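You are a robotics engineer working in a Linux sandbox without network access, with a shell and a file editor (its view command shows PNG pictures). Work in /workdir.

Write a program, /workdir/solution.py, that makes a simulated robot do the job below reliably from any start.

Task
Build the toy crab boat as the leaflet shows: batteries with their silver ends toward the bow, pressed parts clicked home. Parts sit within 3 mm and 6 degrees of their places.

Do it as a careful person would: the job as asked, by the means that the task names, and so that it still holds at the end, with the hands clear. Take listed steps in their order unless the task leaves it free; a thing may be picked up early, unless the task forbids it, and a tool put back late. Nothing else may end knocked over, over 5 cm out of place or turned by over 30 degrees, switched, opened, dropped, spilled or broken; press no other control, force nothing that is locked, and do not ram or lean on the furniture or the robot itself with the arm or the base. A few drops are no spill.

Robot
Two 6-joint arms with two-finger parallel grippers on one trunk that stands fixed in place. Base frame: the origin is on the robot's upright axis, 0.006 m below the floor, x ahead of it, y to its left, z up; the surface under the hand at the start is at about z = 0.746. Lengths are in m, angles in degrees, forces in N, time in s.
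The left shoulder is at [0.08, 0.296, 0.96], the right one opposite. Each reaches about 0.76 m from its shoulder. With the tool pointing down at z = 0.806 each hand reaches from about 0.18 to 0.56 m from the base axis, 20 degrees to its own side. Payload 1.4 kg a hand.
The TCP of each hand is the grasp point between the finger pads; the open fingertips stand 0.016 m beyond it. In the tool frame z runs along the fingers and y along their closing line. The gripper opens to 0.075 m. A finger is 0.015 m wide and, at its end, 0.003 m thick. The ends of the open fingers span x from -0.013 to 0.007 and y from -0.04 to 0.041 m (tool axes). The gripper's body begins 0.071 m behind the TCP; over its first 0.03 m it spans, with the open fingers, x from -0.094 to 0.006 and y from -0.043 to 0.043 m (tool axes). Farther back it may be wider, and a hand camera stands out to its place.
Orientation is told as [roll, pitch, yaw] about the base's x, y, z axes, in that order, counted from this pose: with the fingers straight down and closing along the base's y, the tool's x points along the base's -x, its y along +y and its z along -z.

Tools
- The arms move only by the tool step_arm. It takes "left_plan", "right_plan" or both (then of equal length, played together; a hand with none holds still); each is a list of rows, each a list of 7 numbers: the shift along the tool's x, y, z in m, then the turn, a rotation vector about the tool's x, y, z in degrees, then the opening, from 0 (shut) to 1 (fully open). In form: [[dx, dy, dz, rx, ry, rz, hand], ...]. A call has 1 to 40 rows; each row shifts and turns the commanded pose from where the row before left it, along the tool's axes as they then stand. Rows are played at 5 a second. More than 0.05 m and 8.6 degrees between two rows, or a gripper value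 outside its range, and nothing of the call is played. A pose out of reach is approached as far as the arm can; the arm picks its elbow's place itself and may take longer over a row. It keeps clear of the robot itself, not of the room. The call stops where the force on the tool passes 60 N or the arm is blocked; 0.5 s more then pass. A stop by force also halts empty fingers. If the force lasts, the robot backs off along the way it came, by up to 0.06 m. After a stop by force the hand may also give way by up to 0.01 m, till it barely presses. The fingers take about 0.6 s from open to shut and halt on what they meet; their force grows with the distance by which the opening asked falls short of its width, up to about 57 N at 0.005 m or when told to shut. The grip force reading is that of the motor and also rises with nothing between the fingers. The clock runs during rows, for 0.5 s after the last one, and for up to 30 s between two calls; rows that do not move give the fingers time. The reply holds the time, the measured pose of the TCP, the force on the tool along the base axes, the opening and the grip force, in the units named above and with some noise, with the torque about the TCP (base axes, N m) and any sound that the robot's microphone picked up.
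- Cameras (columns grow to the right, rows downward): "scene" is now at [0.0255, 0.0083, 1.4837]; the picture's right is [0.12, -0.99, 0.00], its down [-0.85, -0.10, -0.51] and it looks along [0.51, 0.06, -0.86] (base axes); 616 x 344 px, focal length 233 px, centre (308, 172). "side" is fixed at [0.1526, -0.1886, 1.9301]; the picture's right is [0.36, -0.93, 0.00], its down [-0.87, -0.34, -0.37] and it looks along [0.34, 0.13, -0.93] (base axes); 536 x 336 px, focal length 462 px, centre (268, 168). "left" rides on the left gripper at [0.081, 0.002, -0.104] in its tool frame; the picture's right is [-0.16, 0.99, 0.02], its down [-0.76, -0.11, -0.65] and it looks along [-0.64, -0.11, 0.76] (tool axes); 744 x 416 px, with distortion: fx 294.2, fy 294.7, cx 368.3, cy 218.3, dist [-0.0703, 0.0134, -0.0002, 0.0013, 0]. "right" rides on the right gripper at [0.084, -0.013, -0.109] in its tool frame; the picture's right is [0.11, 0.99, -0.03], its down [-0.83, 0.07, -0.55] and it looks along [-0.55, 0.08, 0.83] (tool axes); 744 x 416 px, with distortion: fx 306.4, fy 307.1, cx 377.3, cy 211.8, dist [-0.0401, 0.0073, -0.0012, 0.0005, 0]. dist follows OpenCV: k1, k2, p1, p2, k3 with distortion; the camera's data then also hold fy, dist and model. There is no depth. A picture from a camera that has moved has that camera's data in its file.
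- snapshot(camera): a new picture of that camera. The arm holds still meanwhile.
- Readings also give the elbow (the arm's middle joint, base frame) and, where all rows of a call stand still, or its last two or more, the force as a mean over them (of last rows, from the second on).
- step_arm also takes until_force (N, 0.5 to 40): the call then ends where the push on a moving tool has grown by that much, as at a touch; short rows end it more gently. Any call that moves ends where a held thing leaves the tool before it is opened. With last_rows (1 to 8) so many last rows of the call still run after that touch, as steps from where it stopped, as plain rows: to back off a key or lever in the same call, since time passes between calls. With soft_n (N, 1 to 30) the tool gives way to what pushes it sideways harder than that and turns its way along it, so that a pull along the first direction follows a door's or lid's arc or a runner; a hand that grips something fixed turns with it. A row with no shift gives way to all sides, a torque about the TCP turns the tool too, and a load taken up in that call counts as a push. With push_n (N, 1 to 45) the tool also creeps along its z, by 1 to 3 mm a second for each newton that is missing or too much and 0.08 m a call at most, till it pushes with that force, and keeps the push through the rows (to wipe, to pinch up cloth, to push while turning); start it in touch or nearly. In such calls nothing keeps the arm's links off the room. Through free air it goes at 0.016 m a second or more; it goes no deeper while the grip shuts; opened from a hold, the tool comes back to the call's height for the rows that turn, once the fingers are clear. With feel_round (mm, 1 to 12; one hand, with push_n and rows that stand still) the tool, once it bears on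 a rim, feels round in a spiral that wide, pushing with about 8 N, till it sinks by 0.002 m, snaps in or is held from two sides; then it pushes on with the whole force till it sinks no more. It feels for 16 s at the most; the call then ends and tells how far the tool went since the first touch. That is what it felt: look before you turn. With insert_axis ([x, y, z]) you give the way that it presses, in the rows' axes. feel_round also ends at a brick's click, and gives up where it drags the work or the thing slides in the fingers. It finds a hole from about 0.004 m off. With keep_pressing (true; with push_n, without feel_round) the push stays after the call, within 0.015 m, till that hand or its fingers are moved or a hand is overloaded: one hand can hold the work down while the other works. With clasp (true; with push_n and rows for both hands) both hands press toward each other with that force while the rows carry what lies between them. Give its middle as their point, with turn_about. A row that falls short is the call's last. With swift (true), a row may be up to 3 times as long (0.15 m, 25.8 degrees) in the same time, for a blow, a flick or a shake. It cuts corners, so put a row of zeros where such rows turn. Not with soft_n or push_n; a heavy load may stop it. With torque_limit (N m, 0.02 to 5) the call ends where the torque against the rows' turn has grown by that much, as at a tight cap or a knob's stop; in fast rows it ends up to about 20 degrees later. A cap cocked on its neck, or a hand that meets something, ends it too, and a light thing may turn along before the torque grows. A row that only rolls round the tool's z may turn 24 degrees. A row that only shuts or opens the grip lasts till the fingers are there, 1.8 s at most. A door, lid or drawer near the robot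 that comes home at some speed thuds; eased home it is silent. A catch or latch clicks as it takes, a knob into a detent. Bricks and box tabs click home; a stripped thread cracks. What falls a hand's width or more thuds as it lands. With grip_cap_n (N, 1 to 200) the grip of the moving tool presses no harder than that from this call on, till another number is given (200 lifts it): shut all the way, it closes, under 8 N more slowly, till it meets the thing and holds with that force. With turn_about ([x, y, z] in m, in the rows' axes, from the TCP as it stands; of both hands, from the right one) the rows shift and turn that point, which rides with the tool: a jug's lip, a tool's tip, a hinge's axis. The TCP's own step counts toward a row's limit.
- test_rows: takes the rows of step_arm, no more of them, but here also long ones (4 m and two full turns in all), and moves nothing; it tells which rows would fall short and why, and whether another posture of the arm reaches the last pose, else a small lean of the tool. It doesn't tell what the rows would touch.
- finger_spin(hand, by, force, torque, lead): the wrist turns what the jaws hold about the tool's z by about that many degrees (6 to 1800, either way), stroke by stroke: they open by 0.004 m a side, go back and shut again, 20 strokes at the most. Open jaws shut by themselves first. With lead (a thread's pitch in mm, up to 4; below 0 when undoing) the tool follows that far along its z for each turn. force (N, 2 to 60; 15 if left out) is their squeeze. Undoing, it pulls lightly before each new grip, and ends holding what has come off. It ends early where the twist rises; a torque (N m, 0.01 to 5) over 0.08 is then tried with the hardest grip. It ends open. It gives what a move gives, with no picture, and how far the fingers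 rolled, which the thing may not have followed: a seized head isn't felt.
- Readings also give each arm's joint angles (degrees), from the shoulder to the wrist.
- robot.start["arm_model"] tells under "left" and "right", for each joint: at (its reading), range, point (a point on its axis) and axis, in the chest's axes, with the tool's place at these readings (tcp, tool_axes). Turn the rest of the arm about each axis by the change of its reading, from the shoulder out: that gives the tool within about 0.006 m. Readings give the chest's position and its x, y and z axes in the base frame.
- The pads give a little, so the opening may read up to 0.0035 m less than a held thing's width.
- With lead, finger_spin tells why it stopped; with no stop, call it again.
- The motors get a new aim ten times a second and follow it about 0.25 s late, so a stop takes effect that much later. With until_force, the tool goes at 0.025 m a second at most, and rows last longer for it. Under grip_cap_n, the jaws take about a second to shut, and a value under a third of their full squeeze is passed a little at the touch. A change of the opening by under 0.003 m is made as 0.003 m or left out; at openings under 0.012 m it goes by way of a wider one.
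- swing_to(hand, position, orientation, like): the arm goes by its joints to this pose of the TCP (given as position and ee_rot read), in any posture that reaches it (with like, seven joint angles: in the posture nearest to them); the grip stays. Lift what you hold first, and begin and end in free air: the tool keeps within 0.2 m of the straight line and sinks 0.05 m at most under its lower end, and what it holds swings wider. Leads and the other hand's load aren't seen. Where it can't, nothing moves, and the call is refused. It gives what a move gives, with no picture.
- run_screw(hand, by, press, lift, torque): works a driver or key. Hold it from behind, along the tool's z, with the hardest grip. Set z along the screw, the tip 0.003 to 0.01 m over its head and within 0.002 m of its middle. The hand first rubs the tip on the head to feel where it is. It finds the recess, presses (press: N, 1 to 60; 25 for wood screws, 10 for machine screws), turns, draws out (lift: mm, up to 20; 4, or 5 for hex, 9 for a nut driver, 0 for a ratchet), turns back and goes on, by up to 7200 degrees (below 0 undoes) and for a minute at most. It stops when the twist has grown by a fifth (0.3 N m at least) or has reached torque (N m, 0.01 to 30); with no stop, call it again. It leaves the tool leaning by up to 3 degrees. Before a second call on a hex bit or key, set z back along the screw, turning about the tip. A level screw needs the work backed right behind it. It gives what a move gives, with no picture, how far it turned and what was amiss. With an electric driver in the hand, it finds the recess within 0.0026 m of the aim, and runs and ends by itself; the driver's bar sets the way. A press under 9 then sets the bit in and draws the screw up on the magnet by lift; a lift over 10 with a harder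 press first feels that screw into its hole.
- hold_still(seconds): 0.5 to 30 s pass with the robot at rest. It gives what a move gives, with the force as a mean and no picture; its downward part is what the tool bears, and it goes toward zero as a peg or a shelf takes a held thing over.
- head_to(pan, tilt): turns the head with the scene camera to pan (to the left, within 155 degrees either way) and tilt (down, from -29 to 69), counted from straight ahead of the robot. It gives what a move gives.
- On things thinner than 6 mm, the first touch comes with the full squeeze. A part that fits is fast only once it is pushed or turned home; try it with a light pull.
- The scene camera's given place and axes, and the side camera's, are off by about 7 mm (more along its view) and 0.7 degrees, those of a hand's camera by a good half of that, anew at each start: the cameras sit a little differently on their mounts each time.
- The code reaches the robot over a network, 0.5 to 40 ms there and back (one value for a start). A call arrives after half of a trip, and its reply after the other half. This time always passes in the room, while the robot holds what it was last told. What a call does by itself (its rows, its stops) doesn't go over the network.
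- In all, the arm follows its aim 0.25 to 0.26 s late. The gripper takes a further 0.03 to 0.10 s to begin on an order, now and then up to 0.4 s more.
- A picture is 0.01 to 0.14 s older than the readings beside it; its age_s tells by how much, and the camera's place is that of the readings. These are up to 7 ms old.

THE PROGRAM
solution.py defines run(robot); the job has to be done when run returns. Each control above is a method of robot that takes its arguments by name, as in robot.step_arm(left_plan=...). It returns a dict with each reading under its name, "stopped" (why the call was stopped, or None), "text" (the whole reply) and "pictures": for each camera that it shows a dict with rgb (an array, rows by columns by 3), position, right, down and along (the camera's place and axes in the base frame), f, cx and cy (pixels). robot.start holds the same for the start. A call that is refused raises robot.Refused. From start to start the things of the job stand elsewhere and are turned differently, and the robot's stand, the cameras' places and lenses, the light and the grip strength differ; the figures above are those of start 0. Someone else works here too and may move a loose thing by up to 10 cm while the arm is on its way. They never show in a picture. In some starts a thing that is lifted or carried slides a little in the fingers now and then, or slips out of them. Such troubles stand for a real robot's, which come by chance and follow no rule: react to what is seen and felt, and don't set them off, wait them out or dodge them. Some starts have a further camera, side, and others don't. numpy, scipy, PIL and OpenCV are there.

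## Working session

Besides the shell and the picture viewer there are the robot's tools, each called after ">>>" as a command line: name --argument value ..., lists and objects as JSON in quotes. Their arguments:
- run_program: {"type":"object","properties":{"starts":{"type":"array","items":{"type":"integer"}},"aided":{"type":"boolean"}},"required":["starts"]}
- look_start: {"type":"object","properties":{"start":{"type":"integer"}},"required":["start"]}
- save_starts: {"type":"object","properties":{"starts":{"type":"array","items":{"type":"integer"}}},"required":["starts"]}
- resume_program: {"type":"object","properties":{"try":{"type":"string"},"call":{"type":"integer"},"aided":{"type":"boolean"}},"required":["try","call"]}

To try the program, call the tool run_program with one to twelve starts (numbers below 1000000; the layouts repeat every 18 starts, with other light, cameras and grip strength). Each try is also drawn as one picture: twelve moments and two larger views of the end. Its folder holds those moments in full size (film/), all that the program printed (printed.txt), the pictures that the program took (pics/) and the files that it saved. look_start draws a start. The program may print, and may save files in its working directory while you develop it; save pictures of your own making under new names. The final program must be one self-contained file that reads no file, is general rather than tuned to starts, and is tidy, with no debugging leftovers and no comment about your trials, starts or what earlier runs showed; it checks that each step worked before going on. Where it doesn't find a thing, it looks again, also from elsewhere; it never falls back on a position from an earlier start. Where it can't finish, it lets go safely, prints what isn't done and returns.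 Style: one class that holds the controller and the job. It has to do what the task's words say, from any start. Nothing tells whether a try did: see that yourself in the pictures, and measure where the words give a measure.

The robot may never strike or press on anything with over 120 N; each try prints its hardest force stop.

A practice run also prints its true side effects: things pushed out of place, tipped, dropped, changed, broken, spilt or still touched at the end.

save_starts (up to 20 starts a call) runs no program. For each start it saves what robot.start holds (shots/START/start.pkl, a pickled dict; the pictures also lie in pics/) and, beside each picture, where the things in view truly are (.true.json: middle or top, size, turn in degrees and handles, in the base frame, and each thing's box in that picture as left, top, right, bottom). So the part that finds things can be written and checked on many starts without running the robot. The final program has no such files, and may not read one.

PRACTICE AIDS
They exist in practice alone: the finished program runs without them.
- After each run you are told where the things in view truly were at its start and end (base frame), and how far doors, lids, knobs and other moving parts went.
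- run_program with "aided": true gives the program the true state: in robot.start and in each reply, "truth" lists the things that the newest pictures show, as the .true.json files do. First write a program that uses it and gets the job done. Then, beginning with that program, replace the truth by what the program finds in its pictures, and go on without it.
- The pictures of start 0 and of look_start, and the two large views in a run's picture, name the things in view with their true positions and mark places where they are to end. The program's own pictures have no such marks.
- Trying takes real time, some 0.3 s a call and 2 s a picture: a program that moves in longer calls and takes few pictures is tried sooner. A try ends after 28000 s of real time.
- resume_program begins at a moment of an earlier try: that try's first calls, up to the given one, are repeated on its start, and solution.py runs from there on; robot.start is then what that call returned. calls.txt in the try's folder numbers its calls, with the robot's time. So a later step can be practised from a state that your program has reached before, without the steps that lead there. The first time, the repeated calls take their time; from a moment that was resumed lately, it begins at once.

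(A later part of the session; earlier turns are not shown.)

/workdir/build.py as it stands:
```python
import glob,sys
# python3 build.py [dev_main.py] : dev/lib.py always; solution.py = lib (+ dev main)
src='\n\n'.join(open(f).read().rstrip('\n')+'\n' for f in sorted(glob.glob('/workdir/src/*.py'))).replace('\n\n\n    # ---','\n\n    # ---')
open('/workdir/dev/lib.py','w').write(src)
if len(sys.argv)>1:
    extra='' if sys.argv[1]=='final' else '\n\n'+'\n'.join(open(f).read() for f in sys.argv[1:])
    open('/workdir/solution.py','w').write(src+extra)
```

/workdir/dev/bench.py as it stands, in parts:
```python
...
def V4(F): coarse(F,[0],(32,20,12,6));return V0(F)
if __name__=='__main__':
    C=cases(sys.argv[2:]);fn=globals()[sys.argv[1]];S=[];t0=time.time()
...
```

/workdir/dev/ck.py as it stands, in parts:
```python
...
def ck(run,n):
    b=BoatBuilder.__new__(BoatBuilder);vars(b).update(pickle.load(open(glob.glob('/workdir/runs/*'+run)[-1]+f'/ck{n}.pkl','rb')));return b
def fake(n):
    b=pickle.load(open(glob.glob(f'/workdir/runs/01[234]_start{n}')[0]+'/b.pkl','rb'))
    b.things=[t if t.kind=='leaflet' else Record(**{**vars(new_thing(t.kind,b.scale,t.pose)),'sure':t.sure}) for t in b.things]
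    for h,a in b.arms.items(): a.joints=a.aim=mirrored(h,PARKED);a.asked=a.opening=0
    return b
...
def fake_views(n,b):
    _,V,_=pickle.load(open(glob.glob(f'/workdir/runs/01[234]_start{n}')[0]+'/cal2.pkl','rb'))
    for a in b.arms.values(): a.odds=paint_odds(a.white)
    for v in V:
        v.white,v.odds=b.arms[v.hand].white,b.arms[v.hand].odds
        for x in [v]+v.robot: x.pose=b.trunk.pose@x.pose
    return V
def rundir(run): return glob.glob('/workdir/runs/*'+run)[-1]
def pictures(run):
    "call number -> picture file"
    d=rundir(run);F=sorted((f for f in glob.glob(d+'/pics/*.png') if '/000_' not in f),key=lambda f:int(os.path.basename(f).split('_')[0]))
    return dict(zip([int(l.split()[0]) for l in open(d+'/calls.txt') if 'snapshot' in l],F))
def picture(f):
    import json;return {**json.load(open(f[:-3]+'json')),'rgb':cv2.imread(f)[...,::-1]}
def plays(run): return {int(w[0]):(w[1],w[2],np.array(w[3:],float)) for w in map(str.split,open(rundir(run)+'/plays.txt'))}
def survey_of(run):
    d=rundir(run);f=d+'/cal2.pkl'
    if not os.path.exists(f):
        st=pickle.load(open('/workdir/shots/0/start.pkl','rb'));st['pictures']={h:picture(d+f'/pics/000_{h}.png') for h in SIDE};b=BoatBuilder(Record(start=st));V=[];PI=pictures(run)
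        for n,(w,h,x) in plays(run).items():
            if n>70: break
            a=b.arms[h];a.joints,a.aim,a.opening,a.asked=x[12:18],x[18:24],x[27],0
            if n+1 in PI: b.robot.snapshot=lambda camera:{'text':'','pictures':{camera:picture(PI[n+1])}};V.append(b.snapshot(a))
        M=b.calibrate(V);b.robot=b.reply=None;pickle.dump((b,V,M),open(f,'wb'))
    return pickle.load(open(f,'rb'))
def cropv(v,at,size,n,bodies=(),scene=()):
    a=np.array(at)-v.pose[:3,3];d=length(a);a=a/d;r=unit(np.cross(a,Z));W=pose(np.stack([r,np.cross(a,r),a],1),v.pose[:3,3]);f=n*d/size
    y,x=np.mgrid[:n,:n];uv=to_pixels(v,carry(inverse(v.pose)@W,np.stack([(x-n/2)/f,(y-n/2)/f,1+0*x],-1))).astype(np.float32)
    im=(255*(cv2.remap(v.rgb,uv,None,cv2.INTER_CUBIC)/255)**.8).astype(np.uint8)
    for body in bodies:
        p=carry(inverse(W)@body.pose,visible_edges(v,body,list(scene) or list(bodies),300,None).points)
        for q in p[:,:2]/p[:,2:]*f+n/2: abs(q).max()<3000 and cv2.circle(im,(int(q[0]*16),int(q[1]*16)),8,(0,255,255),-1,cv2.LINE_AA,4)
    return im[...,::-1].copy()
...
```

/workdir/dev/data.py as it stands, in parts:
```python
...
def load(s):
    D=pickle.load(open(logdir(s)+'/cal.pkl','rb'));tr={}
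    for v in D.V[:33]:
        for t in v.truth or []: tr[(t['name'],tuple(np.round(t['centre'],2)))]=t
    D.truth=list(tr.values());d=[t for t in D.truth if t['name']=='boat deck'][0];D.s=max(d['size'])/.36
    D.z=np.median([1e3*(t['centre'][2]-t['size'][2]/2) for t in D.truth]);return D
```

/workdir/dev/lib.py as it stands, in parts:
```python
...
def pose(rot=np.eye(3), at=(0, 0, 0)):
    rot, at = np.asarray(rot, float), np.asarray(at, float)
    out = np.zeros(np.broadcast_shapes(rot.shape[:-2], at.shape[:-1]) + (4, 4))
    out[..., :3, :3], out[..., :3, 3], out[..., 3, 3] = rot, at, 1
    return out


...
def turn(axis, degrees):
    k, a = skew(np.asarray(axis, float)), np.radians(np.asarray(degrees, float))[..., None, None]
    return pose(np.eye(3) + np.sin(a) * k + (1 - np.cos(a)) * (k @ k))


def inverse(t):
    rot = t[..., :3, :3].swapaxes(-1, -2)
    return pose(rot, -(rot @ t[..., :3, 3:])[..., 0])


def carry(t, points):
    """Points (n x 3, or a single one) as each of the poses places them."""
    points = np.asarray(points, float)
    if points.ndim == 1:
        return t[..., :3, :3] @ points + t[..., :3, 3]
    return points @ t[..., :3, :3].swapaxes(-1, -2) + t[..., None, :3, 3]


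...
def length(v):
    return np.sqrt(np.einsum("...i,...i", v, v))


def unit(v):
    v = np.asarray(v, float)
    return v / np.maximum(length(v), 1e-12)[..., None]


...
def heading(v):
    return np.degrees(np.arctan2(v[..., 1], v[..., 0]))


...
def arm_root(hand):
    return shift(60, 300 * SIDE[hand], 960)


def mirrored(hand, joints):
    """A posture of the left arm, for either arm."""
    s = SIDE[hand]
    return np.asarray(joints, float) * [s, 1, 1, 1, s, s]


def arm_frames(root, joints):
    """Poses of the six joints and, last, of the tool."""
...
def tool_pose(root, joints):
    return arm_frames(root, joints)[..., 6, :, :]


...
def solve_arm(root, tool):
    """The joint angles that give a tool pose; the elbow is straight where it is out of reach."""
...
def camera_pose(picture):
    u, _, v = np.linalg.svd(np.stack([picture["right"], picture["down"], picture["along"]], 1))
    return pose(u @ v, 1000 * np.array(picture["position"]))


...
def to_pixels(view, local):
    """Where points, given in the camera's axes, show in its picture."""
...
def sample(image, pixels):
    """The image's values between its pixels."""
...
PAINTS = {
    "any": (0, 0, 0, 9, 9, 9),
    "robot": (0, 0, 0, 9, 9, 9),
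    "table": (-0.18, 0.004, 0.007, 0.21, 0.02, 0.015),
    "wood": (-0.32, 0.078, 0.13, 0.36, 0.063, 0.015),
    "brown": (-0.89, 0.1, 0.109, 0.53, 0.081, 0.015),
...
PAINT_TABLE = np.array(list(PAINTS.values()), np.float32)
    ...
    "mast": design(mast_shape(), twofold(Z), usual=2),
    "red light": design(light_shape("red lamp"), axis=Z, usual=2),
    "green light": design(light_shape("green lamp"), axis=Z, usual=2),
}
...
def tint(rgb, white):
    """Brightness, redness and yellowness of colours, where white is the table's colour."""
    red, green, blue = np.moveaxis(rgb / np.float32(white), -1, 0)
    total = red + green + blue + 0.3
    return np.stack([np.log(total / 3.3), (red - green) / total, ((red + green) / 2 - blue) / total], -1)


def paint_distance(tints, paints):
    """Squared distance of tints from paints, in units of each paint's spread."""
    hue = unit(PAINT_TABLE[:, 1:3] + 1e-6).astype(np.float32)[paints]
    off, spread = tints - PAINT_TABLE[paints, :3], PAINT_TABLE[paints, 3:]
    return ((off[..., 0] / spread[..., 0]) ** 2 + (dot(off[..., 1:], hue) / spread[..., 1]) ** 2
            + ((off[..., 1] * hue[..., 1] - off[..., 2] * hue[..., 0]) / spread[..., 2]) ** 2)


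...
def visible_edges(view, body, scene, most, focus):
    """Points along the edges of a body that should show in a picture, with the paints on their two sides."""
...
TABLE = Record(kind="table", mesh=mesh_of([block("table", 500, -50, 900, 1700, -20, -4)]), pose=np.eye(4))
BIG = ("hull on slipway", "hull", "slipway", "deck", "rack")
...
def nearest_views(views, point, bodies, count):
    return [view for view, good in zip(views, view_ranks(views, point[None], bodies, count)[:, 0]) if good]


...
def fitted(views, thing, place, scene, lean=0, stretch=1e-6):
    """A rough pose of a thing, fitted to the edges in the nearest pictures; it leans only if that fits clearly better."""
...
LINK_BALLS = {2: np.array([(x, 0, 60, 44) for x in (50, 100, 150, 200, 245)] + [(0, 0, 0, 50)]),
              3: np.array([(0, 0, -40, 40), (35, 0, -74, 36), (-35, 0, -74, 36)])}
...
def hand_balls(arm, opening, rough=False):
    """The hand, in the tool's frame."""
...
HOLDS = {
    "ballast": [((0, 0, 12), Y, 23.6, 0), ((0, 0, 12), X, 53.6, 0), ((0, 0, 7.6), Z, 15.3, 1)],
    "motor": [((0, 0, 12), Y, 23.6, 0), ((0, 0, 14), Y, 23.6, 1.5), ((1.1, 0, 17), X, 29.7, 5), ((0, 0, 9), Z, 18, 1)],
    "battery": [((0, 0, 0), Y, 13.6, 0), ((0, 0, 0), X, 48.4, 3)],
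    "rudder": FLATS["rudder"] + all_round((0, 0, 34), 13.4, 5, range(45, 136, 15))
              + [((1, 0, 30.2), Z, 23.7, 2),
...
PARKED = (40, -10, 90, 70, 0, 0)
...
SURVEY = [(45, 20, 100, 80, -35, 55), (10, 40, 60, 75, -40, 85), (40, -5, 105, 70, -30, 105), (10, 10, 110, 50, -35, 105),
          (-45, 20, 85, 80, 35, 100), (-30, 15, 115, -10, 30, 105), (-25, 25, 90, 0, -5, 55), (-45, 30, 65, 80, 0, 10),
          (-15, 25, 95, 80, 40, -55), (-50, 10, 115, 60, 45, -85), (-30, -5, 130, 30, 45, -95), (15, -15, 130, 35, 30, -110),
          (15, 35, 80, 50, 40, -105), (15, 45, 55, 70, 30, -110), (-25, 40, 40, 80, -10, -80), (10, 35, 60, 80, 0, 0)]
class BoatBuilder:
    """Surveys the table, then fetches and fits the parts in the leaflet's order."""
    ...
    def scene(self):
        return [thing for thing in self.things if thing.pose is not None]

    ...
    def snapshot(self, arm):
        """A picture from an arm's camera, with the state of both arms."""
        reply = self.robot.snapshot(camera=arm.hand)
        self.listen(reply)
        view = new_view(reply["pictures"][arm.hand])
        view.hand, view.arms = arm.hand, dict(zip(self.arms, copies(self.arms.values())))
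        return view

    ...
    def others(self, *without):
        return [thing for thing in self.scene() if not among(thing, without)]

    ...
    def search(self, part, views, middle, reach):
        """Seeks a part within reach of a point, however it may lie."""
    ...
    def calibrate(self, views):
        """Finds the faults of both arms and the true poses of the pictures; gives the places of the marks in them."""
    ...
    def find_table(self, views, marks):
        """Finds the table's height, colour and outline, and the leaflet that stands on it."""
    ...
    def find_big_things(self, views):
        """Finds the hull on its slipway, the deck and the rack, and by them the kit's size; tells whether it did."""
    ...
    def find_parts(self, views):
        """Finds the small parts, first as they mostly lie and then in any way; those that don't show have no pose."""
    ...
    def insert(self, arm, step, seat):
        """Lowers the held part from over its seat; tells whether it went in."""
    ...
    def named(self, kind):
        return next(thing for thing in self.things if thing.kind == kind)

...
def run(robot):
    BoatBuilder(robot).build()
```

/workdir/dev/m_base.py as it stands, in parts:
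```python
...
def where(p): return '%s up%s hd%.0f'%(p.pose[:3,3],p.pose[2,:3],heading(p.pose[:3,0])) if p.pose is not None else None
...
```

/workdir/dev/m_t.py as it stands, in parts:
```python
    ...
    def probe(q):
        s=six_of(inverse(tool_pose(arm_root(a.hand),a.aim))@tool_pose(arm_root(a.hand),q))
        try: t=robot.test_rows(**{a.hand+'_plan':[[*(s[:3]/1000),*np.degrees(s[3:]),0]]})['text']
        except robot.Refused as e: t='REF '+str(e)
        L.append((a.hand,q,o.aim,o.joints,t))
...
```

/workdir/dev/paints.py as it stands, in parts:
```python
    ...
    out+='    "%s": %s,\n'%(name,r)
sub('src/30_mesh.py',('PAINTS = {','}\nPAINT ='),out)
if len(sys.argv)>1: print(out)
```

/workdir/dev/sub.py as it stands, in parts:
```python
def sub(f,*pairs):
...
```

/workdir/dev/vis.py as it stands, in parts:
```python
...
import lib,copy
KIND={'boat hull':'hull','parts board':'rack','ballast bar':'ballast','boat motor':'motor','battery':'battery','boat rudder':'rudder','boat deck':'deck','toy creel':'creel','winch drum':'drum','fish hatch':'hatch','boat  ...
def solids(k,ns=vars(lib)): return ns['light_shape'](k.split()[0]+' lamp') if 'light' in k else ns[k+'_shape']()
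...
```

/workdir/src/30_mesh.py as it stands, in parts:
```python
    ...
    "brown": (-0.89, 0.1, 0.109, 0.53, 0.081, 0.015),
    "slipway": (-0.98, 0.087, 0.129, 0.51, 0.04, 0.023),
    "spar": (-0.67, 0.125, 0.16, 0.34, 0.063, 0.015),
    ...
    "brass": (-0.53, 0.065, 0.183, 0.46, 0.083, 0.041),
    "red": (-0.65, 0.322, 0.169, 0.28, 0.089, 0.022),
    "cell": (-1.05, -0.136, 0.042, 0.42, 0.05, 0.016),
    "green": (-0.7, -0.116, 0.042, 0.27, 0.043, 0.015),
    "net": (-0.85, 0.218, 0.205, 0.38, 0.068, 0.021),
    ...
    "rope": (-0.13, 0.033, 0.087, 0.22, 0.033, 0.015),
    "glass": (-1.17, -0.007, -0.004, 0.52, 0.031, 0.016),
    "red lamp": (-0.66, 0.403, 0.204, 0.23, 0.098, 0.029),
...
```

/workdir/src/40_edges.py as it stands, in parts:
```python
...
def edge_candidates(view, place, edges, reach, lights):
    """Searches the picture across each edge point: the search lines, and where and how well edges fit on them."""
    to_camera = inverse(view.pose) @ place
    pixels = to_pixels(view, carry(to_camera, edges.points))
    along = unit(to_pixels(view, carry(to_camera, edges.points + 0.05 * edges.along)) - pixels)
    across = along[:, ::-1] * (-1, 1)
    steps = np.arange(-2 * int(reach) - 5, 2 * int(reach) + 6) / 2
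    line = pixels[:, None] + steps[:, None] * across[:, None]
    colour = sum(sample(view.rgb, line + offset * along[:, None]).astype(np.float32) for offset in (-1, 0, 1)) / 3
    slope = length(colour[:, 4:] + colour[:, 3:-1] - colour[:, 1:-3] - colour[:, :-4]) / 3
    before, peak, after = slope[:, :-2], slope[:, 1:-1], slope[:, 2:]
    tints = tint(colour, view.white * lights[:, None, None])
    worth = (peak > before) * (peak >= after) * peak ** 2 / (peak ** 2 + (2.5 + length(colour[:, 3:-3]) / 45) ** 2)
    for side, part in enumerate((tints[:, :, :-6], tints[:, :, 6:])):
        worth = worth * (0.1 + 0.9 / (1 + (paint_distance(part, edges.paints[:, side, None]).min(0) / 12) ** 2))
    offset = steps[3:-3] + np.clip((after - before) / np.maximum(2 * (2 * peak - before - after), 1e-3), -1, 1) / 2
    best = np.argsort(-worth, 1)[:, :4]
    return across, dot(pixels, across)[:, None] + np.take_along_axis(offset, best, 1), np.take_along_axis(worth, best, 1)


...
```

View /workdir/dev/v.png

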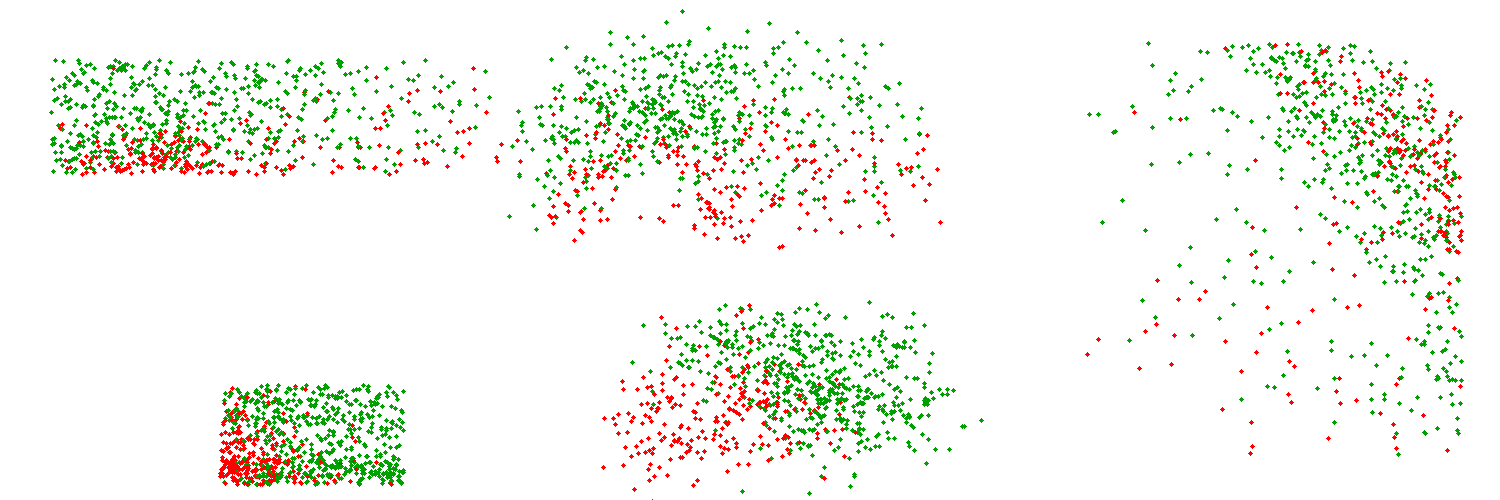

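```bash
cd /workdir; cat > dev/t1.py <<'E'
from ck import *
from scipy.optimize import minimize
from scipy.special import logsumexp
L=pickle.load(open('/workdir/runs/037_start0/probe.pkl','rb'));b=fake(0)
def lab(t,w): return 1 if w in t and 'no clear' in t else 0 if 'short' not in t else -1
def balls(h,q):
    F=arm_frames(arm_root(h),q);H=hand_balls(b.arms[h],0,True);n=len(H)
    g=np.r_[np.where(H[:n-21,2]>-30,0,1),[2]*12,[3]*3,[4]*5,5,[6]*6,[7]*3]
    return np.concatenate([carry(F[:,6],H[:,:3]),carry(F[:,2],LINK_BALLS[2][:,:3]),carry(F[:,3],LINK_BALLS[3][:,:3])],1),np.r_[H[:,3],LINK_BALLS[2][:,3],LINK_BALLS[3][:,3]],g
names='tip fbase palm motor bracket cam fore wrist'.split()
S=[l for l in L[900:] if lab(l[-1],'other')>=0];y=np.array([lab(l[-1],'other') for l in S]);A,r,g=balls('left',np.array([l[1] for l in S]));B=balls('right',np.array([l[2] for l in S]))[0]
D=length(A[:,:,None]-B[:,None])-r-r[:,None];G=np.array([[D[:,g==i][:,:,g==j].min((1,2)) for j in range(8)] for i in range(8)]).T
d=G.min((1,2));print('arm',len(y),y.sum(),np.percentile(d[y==1],[50,90,97,100]),np.percentile(d[y==0],[0,3,10]))
f=lambda m:(G-m-m[:,None]).reshape(len(y),-1)
m=minimize(lambda m:np.logaddexp(0,(2*y-1)*-logsumexp(-f(m)/1.5,1)*1.5/4).sum()+((m-10)**2).sum()/400,np.full(8,10.)).x;d=f(m).min(1);print(dict(zip(names,m.round().tolist())),np.sort(d[y==1])[-6:],np.sort(d[y==0])[:6])
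S=[l for l in L[:900] if lab(l[-1],'body')>=0];y=np.array([lab(l[-1],'body') for l in S]);q=np.array([l[1] for l in S]);A,r,g=balls('left',q)
def f(p):
    R=r+m[g]
    bar=length(np.maximum(A-(p[0],p[1],p[2]),0)+np.maximum(p[3]-A[...,2:],0)*Z)-R
    rod=np.hypot(np.maximum(length(A[...,:2]-(p[4],300))-p[5],0),np.maximum(A[...,2]-1020,0)+np.maximum(880-A[...,2],0))-R
    col=length(np.maximum(abs(A[...,:2])-p[6:8],0))-R
    return np.stack([bar,rod,col],1)
p0=np.array([120,400,900,700,65,60,50,80.]);p=minimize(lambda p:np.minimum(np.logaddexp(0,(2*y-1)*f(p).min((1,2))/8),5).sum()+((p-p0)**2).sum()/4000,p0,method='Powell').x;F=f(p);d=F.min((1,2));print(p,((d<0)!=y).sum(),np.sort(d[y==0])[:6])
for i in np.argsort(-d*y)[:25]: print(q[i].round(),round(d[i]),tool_pose(arm_root('left'),q[i])[:3,3].round())
E
python3 dev/t1.py
```

```text
arm 871 261 [-28.    5.   21.7  32.8] [-31.9 -13.7   3. ]
{'tip': -3.0, 'fbase': -6.0, 'palm': -15.0, 'motor': -20.0, 'bracket': -20.0, 'cam': -13.0, 'fore': 11.0, 'wrist': 12.0} [18.8 20.1 20.7 20.8 22.3 26.5] [-33.1 -29.7 -20.3 -19.6 -16.3 -15.5]
[161.5 422.3 855.2 700.   55.8  41.8   9.7  65.9] 68 [-36.4 -25.7 -21.3 -14.5 -14.4 -14.2]
[ 25. -12. 144.  38.  -2.  -2.] 32 [229. 374. 853.]
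[-34. -45. 149.  36.  21.   2.] 21 [257. 238. 941.]
[-40. -35. 142.  48.   3.  13.] 19 [204. 181. 929.]
[-27. -40. 142.  44.   5.  -2.] 19 [245. 223. 948.]
[ 40. -24. 143.  62.  -2.  22.] 18 [159. 354. 897.]
[ 34.  29. 139.  71. -48. -32.] 16 [175. 246. 893.]
[ 84. -30. 142.  47. -32.  -3.] 15 [164. 465. 936.]
[-63.  29. 116.  39.   9.  12.] 14 [200.  58. 791.]
[ 82.  15. 152.  20. -53. 112.] 14 [243. 479. 847.]
[-23.  -2. 145.  40. -50. -13.] 14 [157. 129. 878.]
[-59.  37. 116.  51.  13.  31.] 13 [182. 126. 773.]
[ 27.  29. 139.  45. -33. -47.] 12 [184. 291. 787.]
[-70.  29. 106.  17.  52.  33.] 10 [316. -56. 869.]
[-87.  37.  96. -23.  34.  37.] 10 [ 166. -296.  943.]
[-79.  56.  73. -17.  20.   3.] 10 [ 243. -338.  864.]
[-22. -31. 152.  40. -49. -22.] 9 [156. 139. 913.]
[-86.  43. 103. -45.  51.  57.] 9 [ 210. -275.  915.]
[ 89.  23. 146.  33. -33.  60.] 8 [187. 428. 804.]
[-48.  29. 134.  23.  47.  76.] 8 [293. 181. 759.]
[ 18.  23. 128.  68.  -1.  29.] 7 [176. 312. 855.]
[-59.  -0. 153. -19. -10.  30.] 7 [184.  -5. 843.]
[  7.   4. 154.  53. -46.  77.] 7 [171. 162. 888.]
[-48.  17. 132.  43.  44.  91.] 6 [274. 189. 811.]
[-71.  48.  91.  36.  49.  19.] 6 [300. -36. 793.]
[ 25. -28. 164.  21.  25.  19.] 6 [180. 419. 828.]
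```

```bash
cd /workdir; cat > dev/selfc.py <<'E'
from ck import *
from scipy.optimize import minimize
from scipy.special import logsumexp
L=pickle.load(open('/workdir/runs/037_start0/probe.pkl','rb'))
def lab(t,w): return 1 if w in t and 'no clear' in t else 0 if 'short' not in t else -1
# link, a, b, ra, rb, n
C=[(6,(0,0,12),(-40,0,-55),8,30,4),(6,(-85,0,-75),(-5,0,-75),25,25,3),(6,(-44,-35,-80),(-44,35,-80),25,25,3),(6,(-44,0,-110),(-44,0,-170),36,36,3),(6,(10,0,-125),(90,0,-115),18,22,4),(6,(85,-15,-110),(85,15,-110),20,20,2),(3,(-35,0,-74),(35,0,-74),36,36,2),(2,(245,-20,60),(245,20,60),40,40,2),(2,(40,0,60),(200,0,60),44,44,4),(1,(0,0,0),(0,0,264),45,45,7)]
p0=np.r_[np.array([[*c[1],*c[2],c[3],c[4]] for c in C],float).ravel(),140,410,880,60,50,50,80]
def balls(p,F):
    P=p[:8*len(C)].reshape(-1,8)
    return np.concatenate([carry(F[:,c[0]],np.linspace(x[:3],x[3:6],c[5])) for c,x in zip(C,P)],1),np.concatenate([np.linspace(x[6],x[7],c[5]) for c,x in zip(C,P)])
S=[l for l in L[900:] if lab(l[-1],'other')>=0];y1=np.array([lab(l[-1],'other') for l in S]);FA=arm_frames(arm_root('left'),[l[1] for l in S]);FB=arm_frames(arm_root('right'),[l[2] for l in S])
S=[l for l in L[:900] if lab(l[-1],'body')>=0];y2=np.array([lab(l[-1],'body') for l in S]);q=np.array([l[1] for l in S]);FC=arm_frames(arm_root('left'),q)
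def f(p,s=2):
    A,r=balls(p,FA);B=balls(p,FB)[0];d1=(np.sqrt(np.maximum((A**2).sum(-1)[:,:,None]+(B**2).sum(-1)[:,None]-2*A@B.swapaxes(1,2),1))-r-r[:,None]).reshape(len(A),-1)
    A=balls(p,FC)[0];U,ru=A[:,-7:],r[-7:];A,r=A[:,:-11],r[:-11];k=p[-7:]
    bar=length(np.maximum(A-k[:3],0))-r;rod=np.hypot(np.maximum(length(A[...,:2]-(k[3],300))-k[4],0),np.maximum(A[...,2]-960,0))-r;col=length(np.maximum(abs(A[...,:2])-k[5:7],0))-r
    d2=np.hstack([bar,rod,col,(length(A[:,:-2,None]-U[:,None])-r[:-2,None]-ru).reshape(len(A),-1)])
    return d1.min(1),d2.min(1)
y=np.r_[y1,y2];p=p0
for s in (12,6,3):
    p=minimize(lambda p:np.logaddexp(0,(2*y-1)*np.concatenate(f(p))/s).sum()+((p-p0)**2).sum()/1500,p,method='L-BFGS-B',options=dict(maxiter=35,eps=.3)).x;d1,d2=f(p);print(((d1<0)!=y1).sum(),((d2<0)!=y2).sum())
print(p[:-7].reshape(-1,8).round(),p[-7:]);print(np.sort(d1[y1==1])[-5:],np.sort(d1[y1==0])[:5],np.sort(d2[y2==1])[-5:],np.sort(d2[y2==0])[:5])
E
time python3 dev/selfc.py
```

```text
37 30
23 13
23 13
[[   9.   -0.    1.  -48.  -16.  -59.    2.   -7.]
 [ -99.    5.  -55.    2.   -5.  -68.    4.   18.]
 [ -45.  -36.  -67.  -48.   28.  -72.    9.   19.]
 [ -28.   11. -117.  -52.   -6. -173.   24.   24.]
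 [   6.  -11. -123.   92.   -0. -128.   -5.   10.]
 [  77.   -7. -116.   95.   10. -122.   -1.    3.]
 [ -19.    8.  -70.   69.   -7.  -60.   14.   41.]
 [ 237.  -10.   57.  241.   16.   65.   48.   51.]
 [  40.    7.   58.  205.    5.   78.   47.   42.]
 [  -1.   -5.    3.  -10.   -3.  261.   50.   35.]] [163.3 429.5 868.1  58.1  47.2  30.1  65.6]
[ 4.4  5.8  6.5  8.  16.3] [-10.3  -6.4  -5.9  -3.4  -3.2] [1.3 2.1 2.6 5.5 6.2] [-4.5 -2.2 -2.2 -1.9 -1.4]
real	3m49.596s
user	2m52.873s
sys	0m24.063s
```

```bash
cd /workdir; python3 - <<'E'
import sys; sys.path.insert(0,'dev')
from sub import sub
sub('dev/ck.py',("def survey_of(run):","    return pickle.load(open(f,'rb'))\ndef cropv"),'''def survey_of(run):
    d=rundir(run);f=d+'/cal2.pkl'
    if not os.path.exists(f):
        st=pickle.load(open('/workdir/shots/%s/start.pkl'%run.split('start')[1],'rb'));b=BoatBuilder(Record(start=st));V=[];PI=list(pictures(run).values());M={}
        for h,a in b.arms.items(): M[h]=inverse(tool_pose(arm_root(h),a.joints))@a.lens.pose;a.joints=a.aim=mirrored(h,PARKED);a.opening=a.asked=0
        for h,a in b.arms.items():
            for a.aim in mirrored(h,SURVEY):
                p=picture(PI[len(V)]);a.joints=solve_arm(arm_root(h),camera_pose(p)@inverse(M[h]));b.robot.snapshot=lambda camera:{'text':'','pictures':{camera:p}};V.append(b.snapshot(a))
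            a.joints=a.aim=mirrored(h,PARKED)
        M=b.calibrate(V);b.robot=b.reply=None;pickle.dump((b,V,M),open(f,'wb'))
''')
E
tail -32 dev/ck.py | grep -n "pickle.load(open(f" ; cat dev/sub.py; head -c 500 shots/21/pics/000_scene.true.json
cat > dev/det2.py <<'E'
from ck import *
import lib,json
NAMES={'ballast bar':'ballast','toy creel':'creel','fish hatch':'hatch','winch drum':'drum','smoke stack':'stack','boat mast':'mast','life ring':'ring','boat rudder':'rudder','boat motor':'motor','cabin roof':'roof','red side light':'red light','green side light':'green light'}
def detect(run):
    b,V,M=survey_of(run);sc={};ft=lib.find_thing
    def g(v,th,*a,**k):
        r=ft(v,th,*a,**k);sc[id(th) if th.kind not in BIG else th.kind.split()[0]]=r.score if r else 0;return r
    lib.find_thing=g;b.find_table(V,M);b.find_big_things(V);b.find_parts(V);lib.find_thing=ft;T=[]
    for t in b.things:
        if t.kind in HOLDS and t.kind!='deck':
            v=t.pose is not None and nearest_views(V,carry(t.pose,t.mesh.middle),b.others(t),1)
            T.append(cropv(v[0],carry(t.pose,t.mesh.middle),2.4*t.mesh.radius,100,[t]) if v else np.zeros((100,100,3),np.uint8));cv2.putText(T[-1],'%d'%(100*sc[id(t)]),(0,12),0,.45,(255,0,0),1)
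    cv2.imwrite(rundir(run)+'/det.png',np.hstack(T))
    print(run,'s %.3f'%b.scale,[int(100*sc[k]) for k in('hull','deck','rack')],*['%s %.2f'%(t.kind,sc[id(t)]) for t in b.things if sc.get(id(t),1)<.48],flush=True)
    for a in b.arms.values(): a.odds=None
    pickle.dump(b,open(rundir(run)+'/b.pkl','wb'))
if __name__=='__main__':
    cv2.setNumThreads(1)
    for n in sys.argv[1:]: detect(n)
E
```

```text
12:    return pickle.load(open(f,'rb'))
def sub(f,*pairs):
    f='/workdir/'+f;s=open(f).read()
    for a,b in zip(pairs[::2],pairs[1::2]):
        if isinstance(a,tuple):
            i=s.index(a[0]);j=s.index(a[1],i+1) if a[1] else len(s);s=s[:i]+b+s[j:]
        else:
            assert a in s,(f,a);s=s.replace(a,b)
    open(f,'w').write(s)
{"time_s": 0.0, "things": [{"name": "ballast bar", "centre": [0.497, 0.19, 0.756], "size": [0.058, 0.026, 0.017], "yaw": 72.0, "tilt": 0, "foot_top_z": [0.747, 0.765], "box": [226, 173, 245, 184]}, {"name": "toy creel", "centre": [0.364, 0.424, 0.761], "size": [0.032, 0.043, 0.028], "yaw": -90.0, "tilt": 0, "foot_top_z": [0.747, 0.775], "box": [151, 213, 167, 229]}, {"name": "toy creel", "centre": [0.36, 0.27, 0.761], "size": [0.032, 0.043, 0.028], "yaw": -122.0, "tilt": 0, "foot_top_z": [0.747,
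```

```bash
cd /workdir/dev; (timeout 575 python3 det2.py 035_start2{1,2,3,6,7} > /tmp/d1.txt 2>&1 &); timeout 575 python3 det2.py 035_start{29,31,35} 034_start{18,20,34} > /tmp/d2.txt 2>&1; cat /tmp/d1.txt /tmp/d2.txt | cut -c1-200 | tail -20; python3 -c "
import cv2,glob,numpy as np
cv2.imwrite('v.png',np.vstack([cv2.imread(f) for f in sorted(glob.glob('../runs/03[45]*/det.png'))]))"
```

```text
035_start21 s 1.080 [68, 68, 65]
035_start22 s 0.990 [67, 64, 70]
035_start23 s 1.074 [69, 64, 65]
035_start26 s 0.924 [70, 67, 69]
035_start27 s 1.028 [67, 67, 68]
035_start29 s 0.950 [68, 56, 65]
035_start31 s 0.959 [67, 67, 69]
035_start35 s 1.038 [68, 64, 74]
034_start18 s 1.037 [65, 61, 72] roof 0.35
034_start20 s 1.039 [70, 70, 65]
034_start34 s 1.023 [66, 62, 61] roof 0.44
```

View /workdir/dev/v.png

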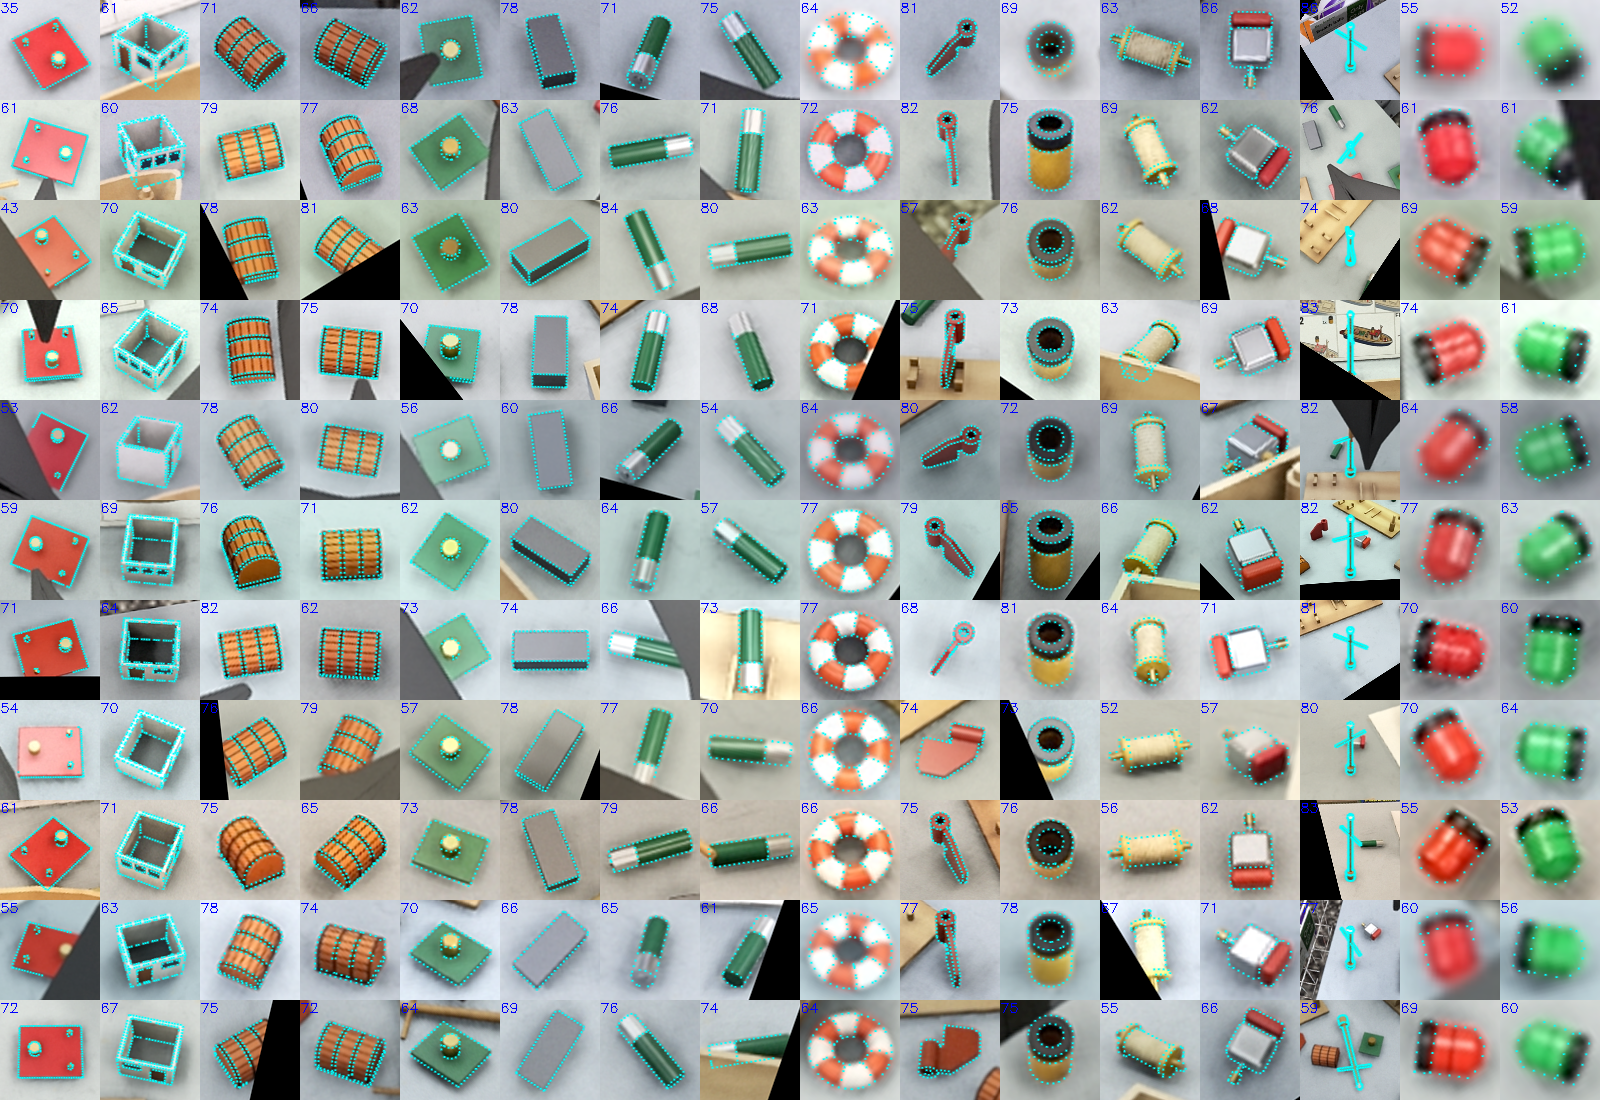

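```bash
cd /workdir/dev; cat >> ck.py <<'E'
SURVEYED=lambda:[f[14:-6] for f in sorted(glob.glob('/workdir/runs/*/b.pkl'),key=lambda f:int(f[:-6].split('start')[1]))]
E
sed -i "s#f'/workdir/runs/01\[234\]_start{n}')\[0\]+'/b.pkl'#f'/workdir/runs/*_start{n}/b.pkl')[0]#; s#f'/workdir/runs/01\[234\]_start{n}')\[0\]+'/cal2.pkl'#f'/workdir/runs/*_start{n}/cal2.pkl')[0]#" ck.py
cat > t1.py <<'E'
from ck import *
D={};names=list(PAINTS)
for r in SURVEYED():
    n=r.split('start')[1];b=fake(n);V=fake_views(n,b)
    for t in b.things[1:]:
        if t.pose is None or t.kind=='rack': continue
        for v in nearest_views(V,carry(t.pose,t.mesh.middle),b.others(t),5):
            e=visible_edges(v,t,b.scene()+[TABLE],300,None);C=inverse(v.pose)@t.pose
            if len(e.points)<3: continue
            p=to_pixels(v,carry(C,e.points));ac=unit(to_pixels(v,carry(C,e.points+.05*e.along))-p)[:,::-1]*(-1,1)
            for s in(0,1):
                T=tint(sample(v.rgb,p+(3*s-1.5)*ac),v.white)
                for k in set(e.paints[:,s]): D.setdefault(k,{}).setdefault(n,[]).append(T[e.paints[:,s]==k])
D={k:{n:np.vstack(x) for n,x in d.items()} for k,d in D.items()};pickle.dump(D,open('/tmp/tints.pkl','wb'))
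E
cat > t3.py <<'E'
from ck import *
D=pickle.load(open('/tmp/tints.pkl','rb'));names=list(PAINTS)
for k in sorted(D):
    if k<2: continue
    d=[x for x in D[k].values() if len(x)>25];w=np.sort([(1/(1+(paint_distance(x,k)/12)**2)).mean() for x in d]);h=unit(PAINT_TABLE[k,1:3]);R=lambda x:np.c_[x[:,0],x[:,1:]@h,x[:,1]*h[1]-x[:,2]*h[0]]/PAINT_TABLE[k,3:]
    m=np.array([np.median(R(x-PAINT_TABLE[k,:3]),0) for x in d]);print(names[k],(100*w[[0,1,len(w)//2]]).astype(int),m.mean(0),m.std(0))
E
python3 t1.py; python3 t3.py
```

```text
table [87 87 89] [ 0.  -0.1  0. ] [0.1 0.2 0.1]
wood [87 88 92] [ 0.2 -0.2 -0.2] [0.2 0.2 0.3]
brown [90 92 96] [ 0.4 -0.2  0.1] [0.1 0.2 0.4]
slipway [65 70 84] [-0.6  0.2  0.1] [0.5 0.6 1. ]
spar [85 86 95] [ 0.1 -0.1 -0.2] [0.5 0.5 0.7]
blue [73 75 91] [ 0.3  0.2 -0.2] [0.6 0.4 0.5]
oxide [81 84 93] [ 0.2 -0.1  0.1] [0.3 0.4 0.7]
black [82 85 90] [0.2 0.3 0.3] [0.2 0.2 0.2]
white [85 86 89] [ 0.1 -0.2 -0. ] [0.3 0.1 0.2]
shade [87 91 96] [ 0.2 -0.3  0.1] [0.4 0.4 0.3]
steel [73 76 87] [ 0.1 -0.  -0.1] [0.2 0.2 0.3]
lead [82 84 95] [ 0.2 -0.2  0.2] [0.4 0.4 0.7]
brass [79 82 87] [ 0.2 -0.1  0.1] [0.2 0.3 0.1]
red [76 86 93] [ 0.2  0.1 -0.2] [0.3 0.5 0.8]
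cell [61 75 91] [ 0.1  0.2 -0.5] [0.3 0.5 1. ]
green [77 78 87] [ 0.2 -0.  -0.3] [0.6 0.5 0.9]
net [82 87 94] [ 0.4 -0.1  0.1] [0.3 0.4 0.6]
orange [86 87 96] [-0.   0.2  0.1] [0.2 0.2 0.8]
yellow [83 84 91] [ 0.3 -0.6 -0. ] [0.5 0.6 0.6]
rope [74 77 93] [0.2 0.1 0. ] [0.4 0.4 0.3]
glass [45 58 89] [-0.1  0.6 -0.7] [0.4 0.7 1.1]
red lamp [75 86 94] [ 0.2 -0.1 -0.3] [0.3 0.6 0.7]
green lamp [79 83 94] [0.1 0.1 0.1] [0.4 0.6 0.7]
```

```bash
cd /workdir; cp -r src /tmp/src_bak2; cat > dev/t4.py <<'E'
from ck import *
S={};Fa={};t0=time.time()
for n in (0,3,7,9,16,18,20,22,27,29,31,34):
    b=fake(n);V=fake_views(n,b);rng=np.random.default_rng(0)
    for t in b.things[1:]:
        if t.pose is None or t.kind in BIG: continue
        S.setdefault(t.kind,[]).append(fitted(V,t,t.pose,b.others(t)).score)
        o=b.things[rng.integers(1,len(b.things))]
        if o.kind!=t.kind and o.pose is not None: Fa.setdefault(t.kind,[]).append(fitted(V,t,pose(at=carry(o.pose,o.mesh.middle)*(1,1,0))@turn(Z,heading(o.pose[:3,0]))@t.rests[0],b.others(t,o)).score)
print(*['%s %d %d %d f%d;'%(k[:5],*(100*np.sort(s)[[0,1,len(s)//2]]),100*max(Fa[k])) for k,s in S.items()],time.time()-t0)
E
python3 dev/t4.py; python3 - <<'E'
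import sys; sys.path.insert(0,'dev')
from sub import sub
sub('src/40_edges.py',("    for side, part in enumerate((tints","    offset = steps"),'''    sides = tints[:, :, :-6], tints[:, :, 6:]
    for paints, own, other in zip(edges.paints.T[..., None], sides, sides[::-1]):
        unblurred = np.vstack([own, own[:1] + np.float32([0, 0.2, 0.2]) * (own[:1] - other[:1])])
        worth = worth * (0.1 + 0.9 / (1 + (paint_distance(unblurred, paints).min(0) / 12) ** 2))
''')
E
python3 build.py; python3 dev/t4.py
```

```text
roof 34 43 55 f4; wheel 60 61 67 f13; creel 65 65 75 f16; hatch 56 57 64 f9; balla 34 60 78 f10; batte 61 63 75 f8; ring 63 64 66 f7; rudde 56 57 77 f19; stack 65 69 75 f11; drum 50 53 63 f9; motor 57 62 65 f12; mast 73 73 81 f10; red l 53 56 64 f18; green 49 49 59 f11; 25.699567556381226
roof 47 54 62 f4; wheel 60 61 67 f13; creel 65 66 75 f16; hatch 59 59 67 f9; balla 34 60 78 f12; batte 62 64 76 f9; ring 65 66 68 f7; rudde 60 61 79 f19; stack 66 70 76 f12; drum 52 55 65 f9; motor 59 63 66 f12; mast 74 75 82 f10; red l 60 67 70 f18; green 55 56 65 f11; 27.83154845237732
```

```bash
cd /workdir; python3 - <<'E'
import sys; sys.path.insert(0,'dev')
from sub import sub
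sub('src/40_edges.py',"own[:1] + np.float32([0, 0.2, 0.2]) * (own[:1] - other[:1])])","*[own[:1] + np.float32([0, bleed, bleed]) * (own[:1] - other[:1]) for bleed in (0.2, 0.45)]])")
sub('src/30_mesh.py',"0.322, 0.169, 0.28, 0.089, 0.022","0.33, 0.175, 0.3, 0.1, 0.03","0.42, 0.05, 0.016","0.42, 0.05, 0.022","0.031, 0.016","0.035, 0.022","0.27, 0.043, 0.015","0.3, 0.043, 0.019","0.04, 0.023","0.04, 0.028")
E
python3 build.py; python3 dev/t4.py; cat > dev/t1.py <<'E'
from ck import *
b=fake(7);V=fake_views(7,b);t=b.named('ballast');m=carry(t.pose,t.mesh.middle);print(t.pose)
cv2.imwrite('/workdir/dev/v.png',np.hstack([cropv(v,m,100,200,[t],b.scene()) for v in nearest_views(V,m,b.others(t),6)]))
r=b.search(t,V,m,14);print(r.score,r.pose)
E
python3 dev/t1.py; grep -o '"ballast bar[^}]*' shots/7/pics/000_scene.true.json
```

```text
roof 54 56 64 f5; wheel 62 63 67 f13; creel 65 67 75 f16; hatch 61 64 71 f9; balla 34 61 78 f13; batte 65 68 78 f13; ring 66 66 69 f8; rudde 61 63 79 f20; stack 67 70 76 f12; drum 53 55 67 f9; motor 61 64 68 f13; mast 74 75 82 f11; red l 61 68 71 f18; green 57 57 66 f11; 29.01574182510376
[[ -0.8  -0.   -0.6 391.8]
 [ -0.6  -0.    0.8 380.7]
 [ -0.    1.   -0.   10.2]
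 [  0.    0.    0.    1. ]]
0.6888394192602044 [[  0.7  -0.7   0.  385.8]
 [  0.7   0.7   0.  390.7]
 [ -0.   -0.    1.    0.3]
 [  0.    0.    0.    1. ]]
"ballast bar", "centre": [0.39, 0.388, 0.752], "size": [0.058, 0.026, 0.017], "yaw": 42.0, "tilt": 0, "foot_top_z": [0.743, 0.761], "box": [169, 214, 187, 232]
```

```bash
cd /workdir; cat > dev/tm <<'E'
#!/usr/bin/env python3
# tm RUN: real seconds by the kind of the log line that ends them
import sys,glob,re,collections
for d in glob.glob('/workdir/runs/'+sys.argv[1]+'*'):
    C=collections.Counter();N=collections.Counter();last=0
    for l in open(d+'/log.txt'):
        w=l.split()
        if re.match(r' *\d+ +\d+ +\d+ ',l): k=w[3]+('2' if w[3]=='refit' and not w[4].endswith(']') else '');C[k]+=int(w[2])-last;N[k]+=1;last=int(w[2])
    print(d[14:],*['%s %d/%d'%(k,v,N[k]) for k,v in C.most_common(9)])
E
chmod +x dev/tm; dev/tm 034; grep -h -B1 -A3 "inserted True" runs/03[34]*/log.txt | grep -A3 -E "entry (7\.[3-9]|8\.[0-2])" | grep -E "inserted|pressed" | cut -c16-90 | tr -s ' '; cat dev/bench.py | head -20
```

```text
034_start34 refit2 717/306 settle 688/69 search 574/29 ! 489/139 refit 401/61 pressed 342/18 inserted 311/50 boat 254/21 explored 181/1
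034_start20 search 1057/32 refit2 402/109 settle 245/22 refit 190/25 explored 171/1 picked 102/17 inserted 94/14 ! 81/5 pick 80/17
034_start18 settle 964/82 search 816/38 refit2 720/261 refit 337/86 inserted 206/37 explored 190/1 picked 135/24 pick 109/24 ! 77/19
 inserted True [ 0.4 1.1 2. -0.2 -0.5 -0.2] entry 7.8
 pressed True [7] op 49.7
 inserted True [-0.8 0.4 4. 0.5 0.2 0. ] entry 7.8
 pressed False [18] op 48.0
 inserted True [ 0.1 -0.7 2. 0.1 0.1 0.2] entry 7.8
 pressed False [18] op 49.9
 inserted True [ 0.4 -0.3 1.9 -0.4 0.1 -0.1] entry 7.9
 pressed True [12] op 48.6
 inserted True [ 0.6 0.8 6.3 -0. -0.1 0.2] entry 7.9
 pressed False [18] op 50.4
 inserted True [ 1.2 0.5 0.8 -0.5 0.2 -0.2] entry 7.9
 pressed True [7] op 48.4
 inserted True [ 0.4 0.3 -0. -0.2 -0.2 -0. ] entry 7.9
 pressed True [12] op 48.9
 inserted True [ 1.4 -1.9 4.9 -0.2 -0.4 -0.1] entry 7.8
 pressed False [18] op 50.0
 inserted True [ 0.9 -2.1 4.5 -0.7 -0.2 0.1] entry 7.8
 pressed False [18] op 48.1
 inserted True [-0.2 -1. 1.6 -0.7 0.1 -0. ] entry 7.8
 pressed False [18] op 50.0
from refit import *
import copy
def cases(runs):
    out=[]
    for run in runs:
        last=None;x=0
        for l in open(f'/workdir/runs/{run}/log.txt'):
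            w=l.split()
            if len(w)<4: continue
            if w[3]=='=====': k=w[4]
            if w[3]=='refit': last=w[0]
            if w[3]=='pick': x=0
            if w[3]=='inserted':
                x+=1
                if w[4]=='True' or x==3: out.append((run,last,k,w[4][0]))
    return out
def V0(F): return F.b.refit(F.part,F.views,F.spread,F.base,True)
def coarse(F,shifts,reaches=(20,12,6),k=1):
    b=F.b;boat=[t for t in b.others(F.part) if t.fitted];mv=F.views+boat+[F.part];p0=[t.pose for t in mv];res=[]
    for s in shifts:
```

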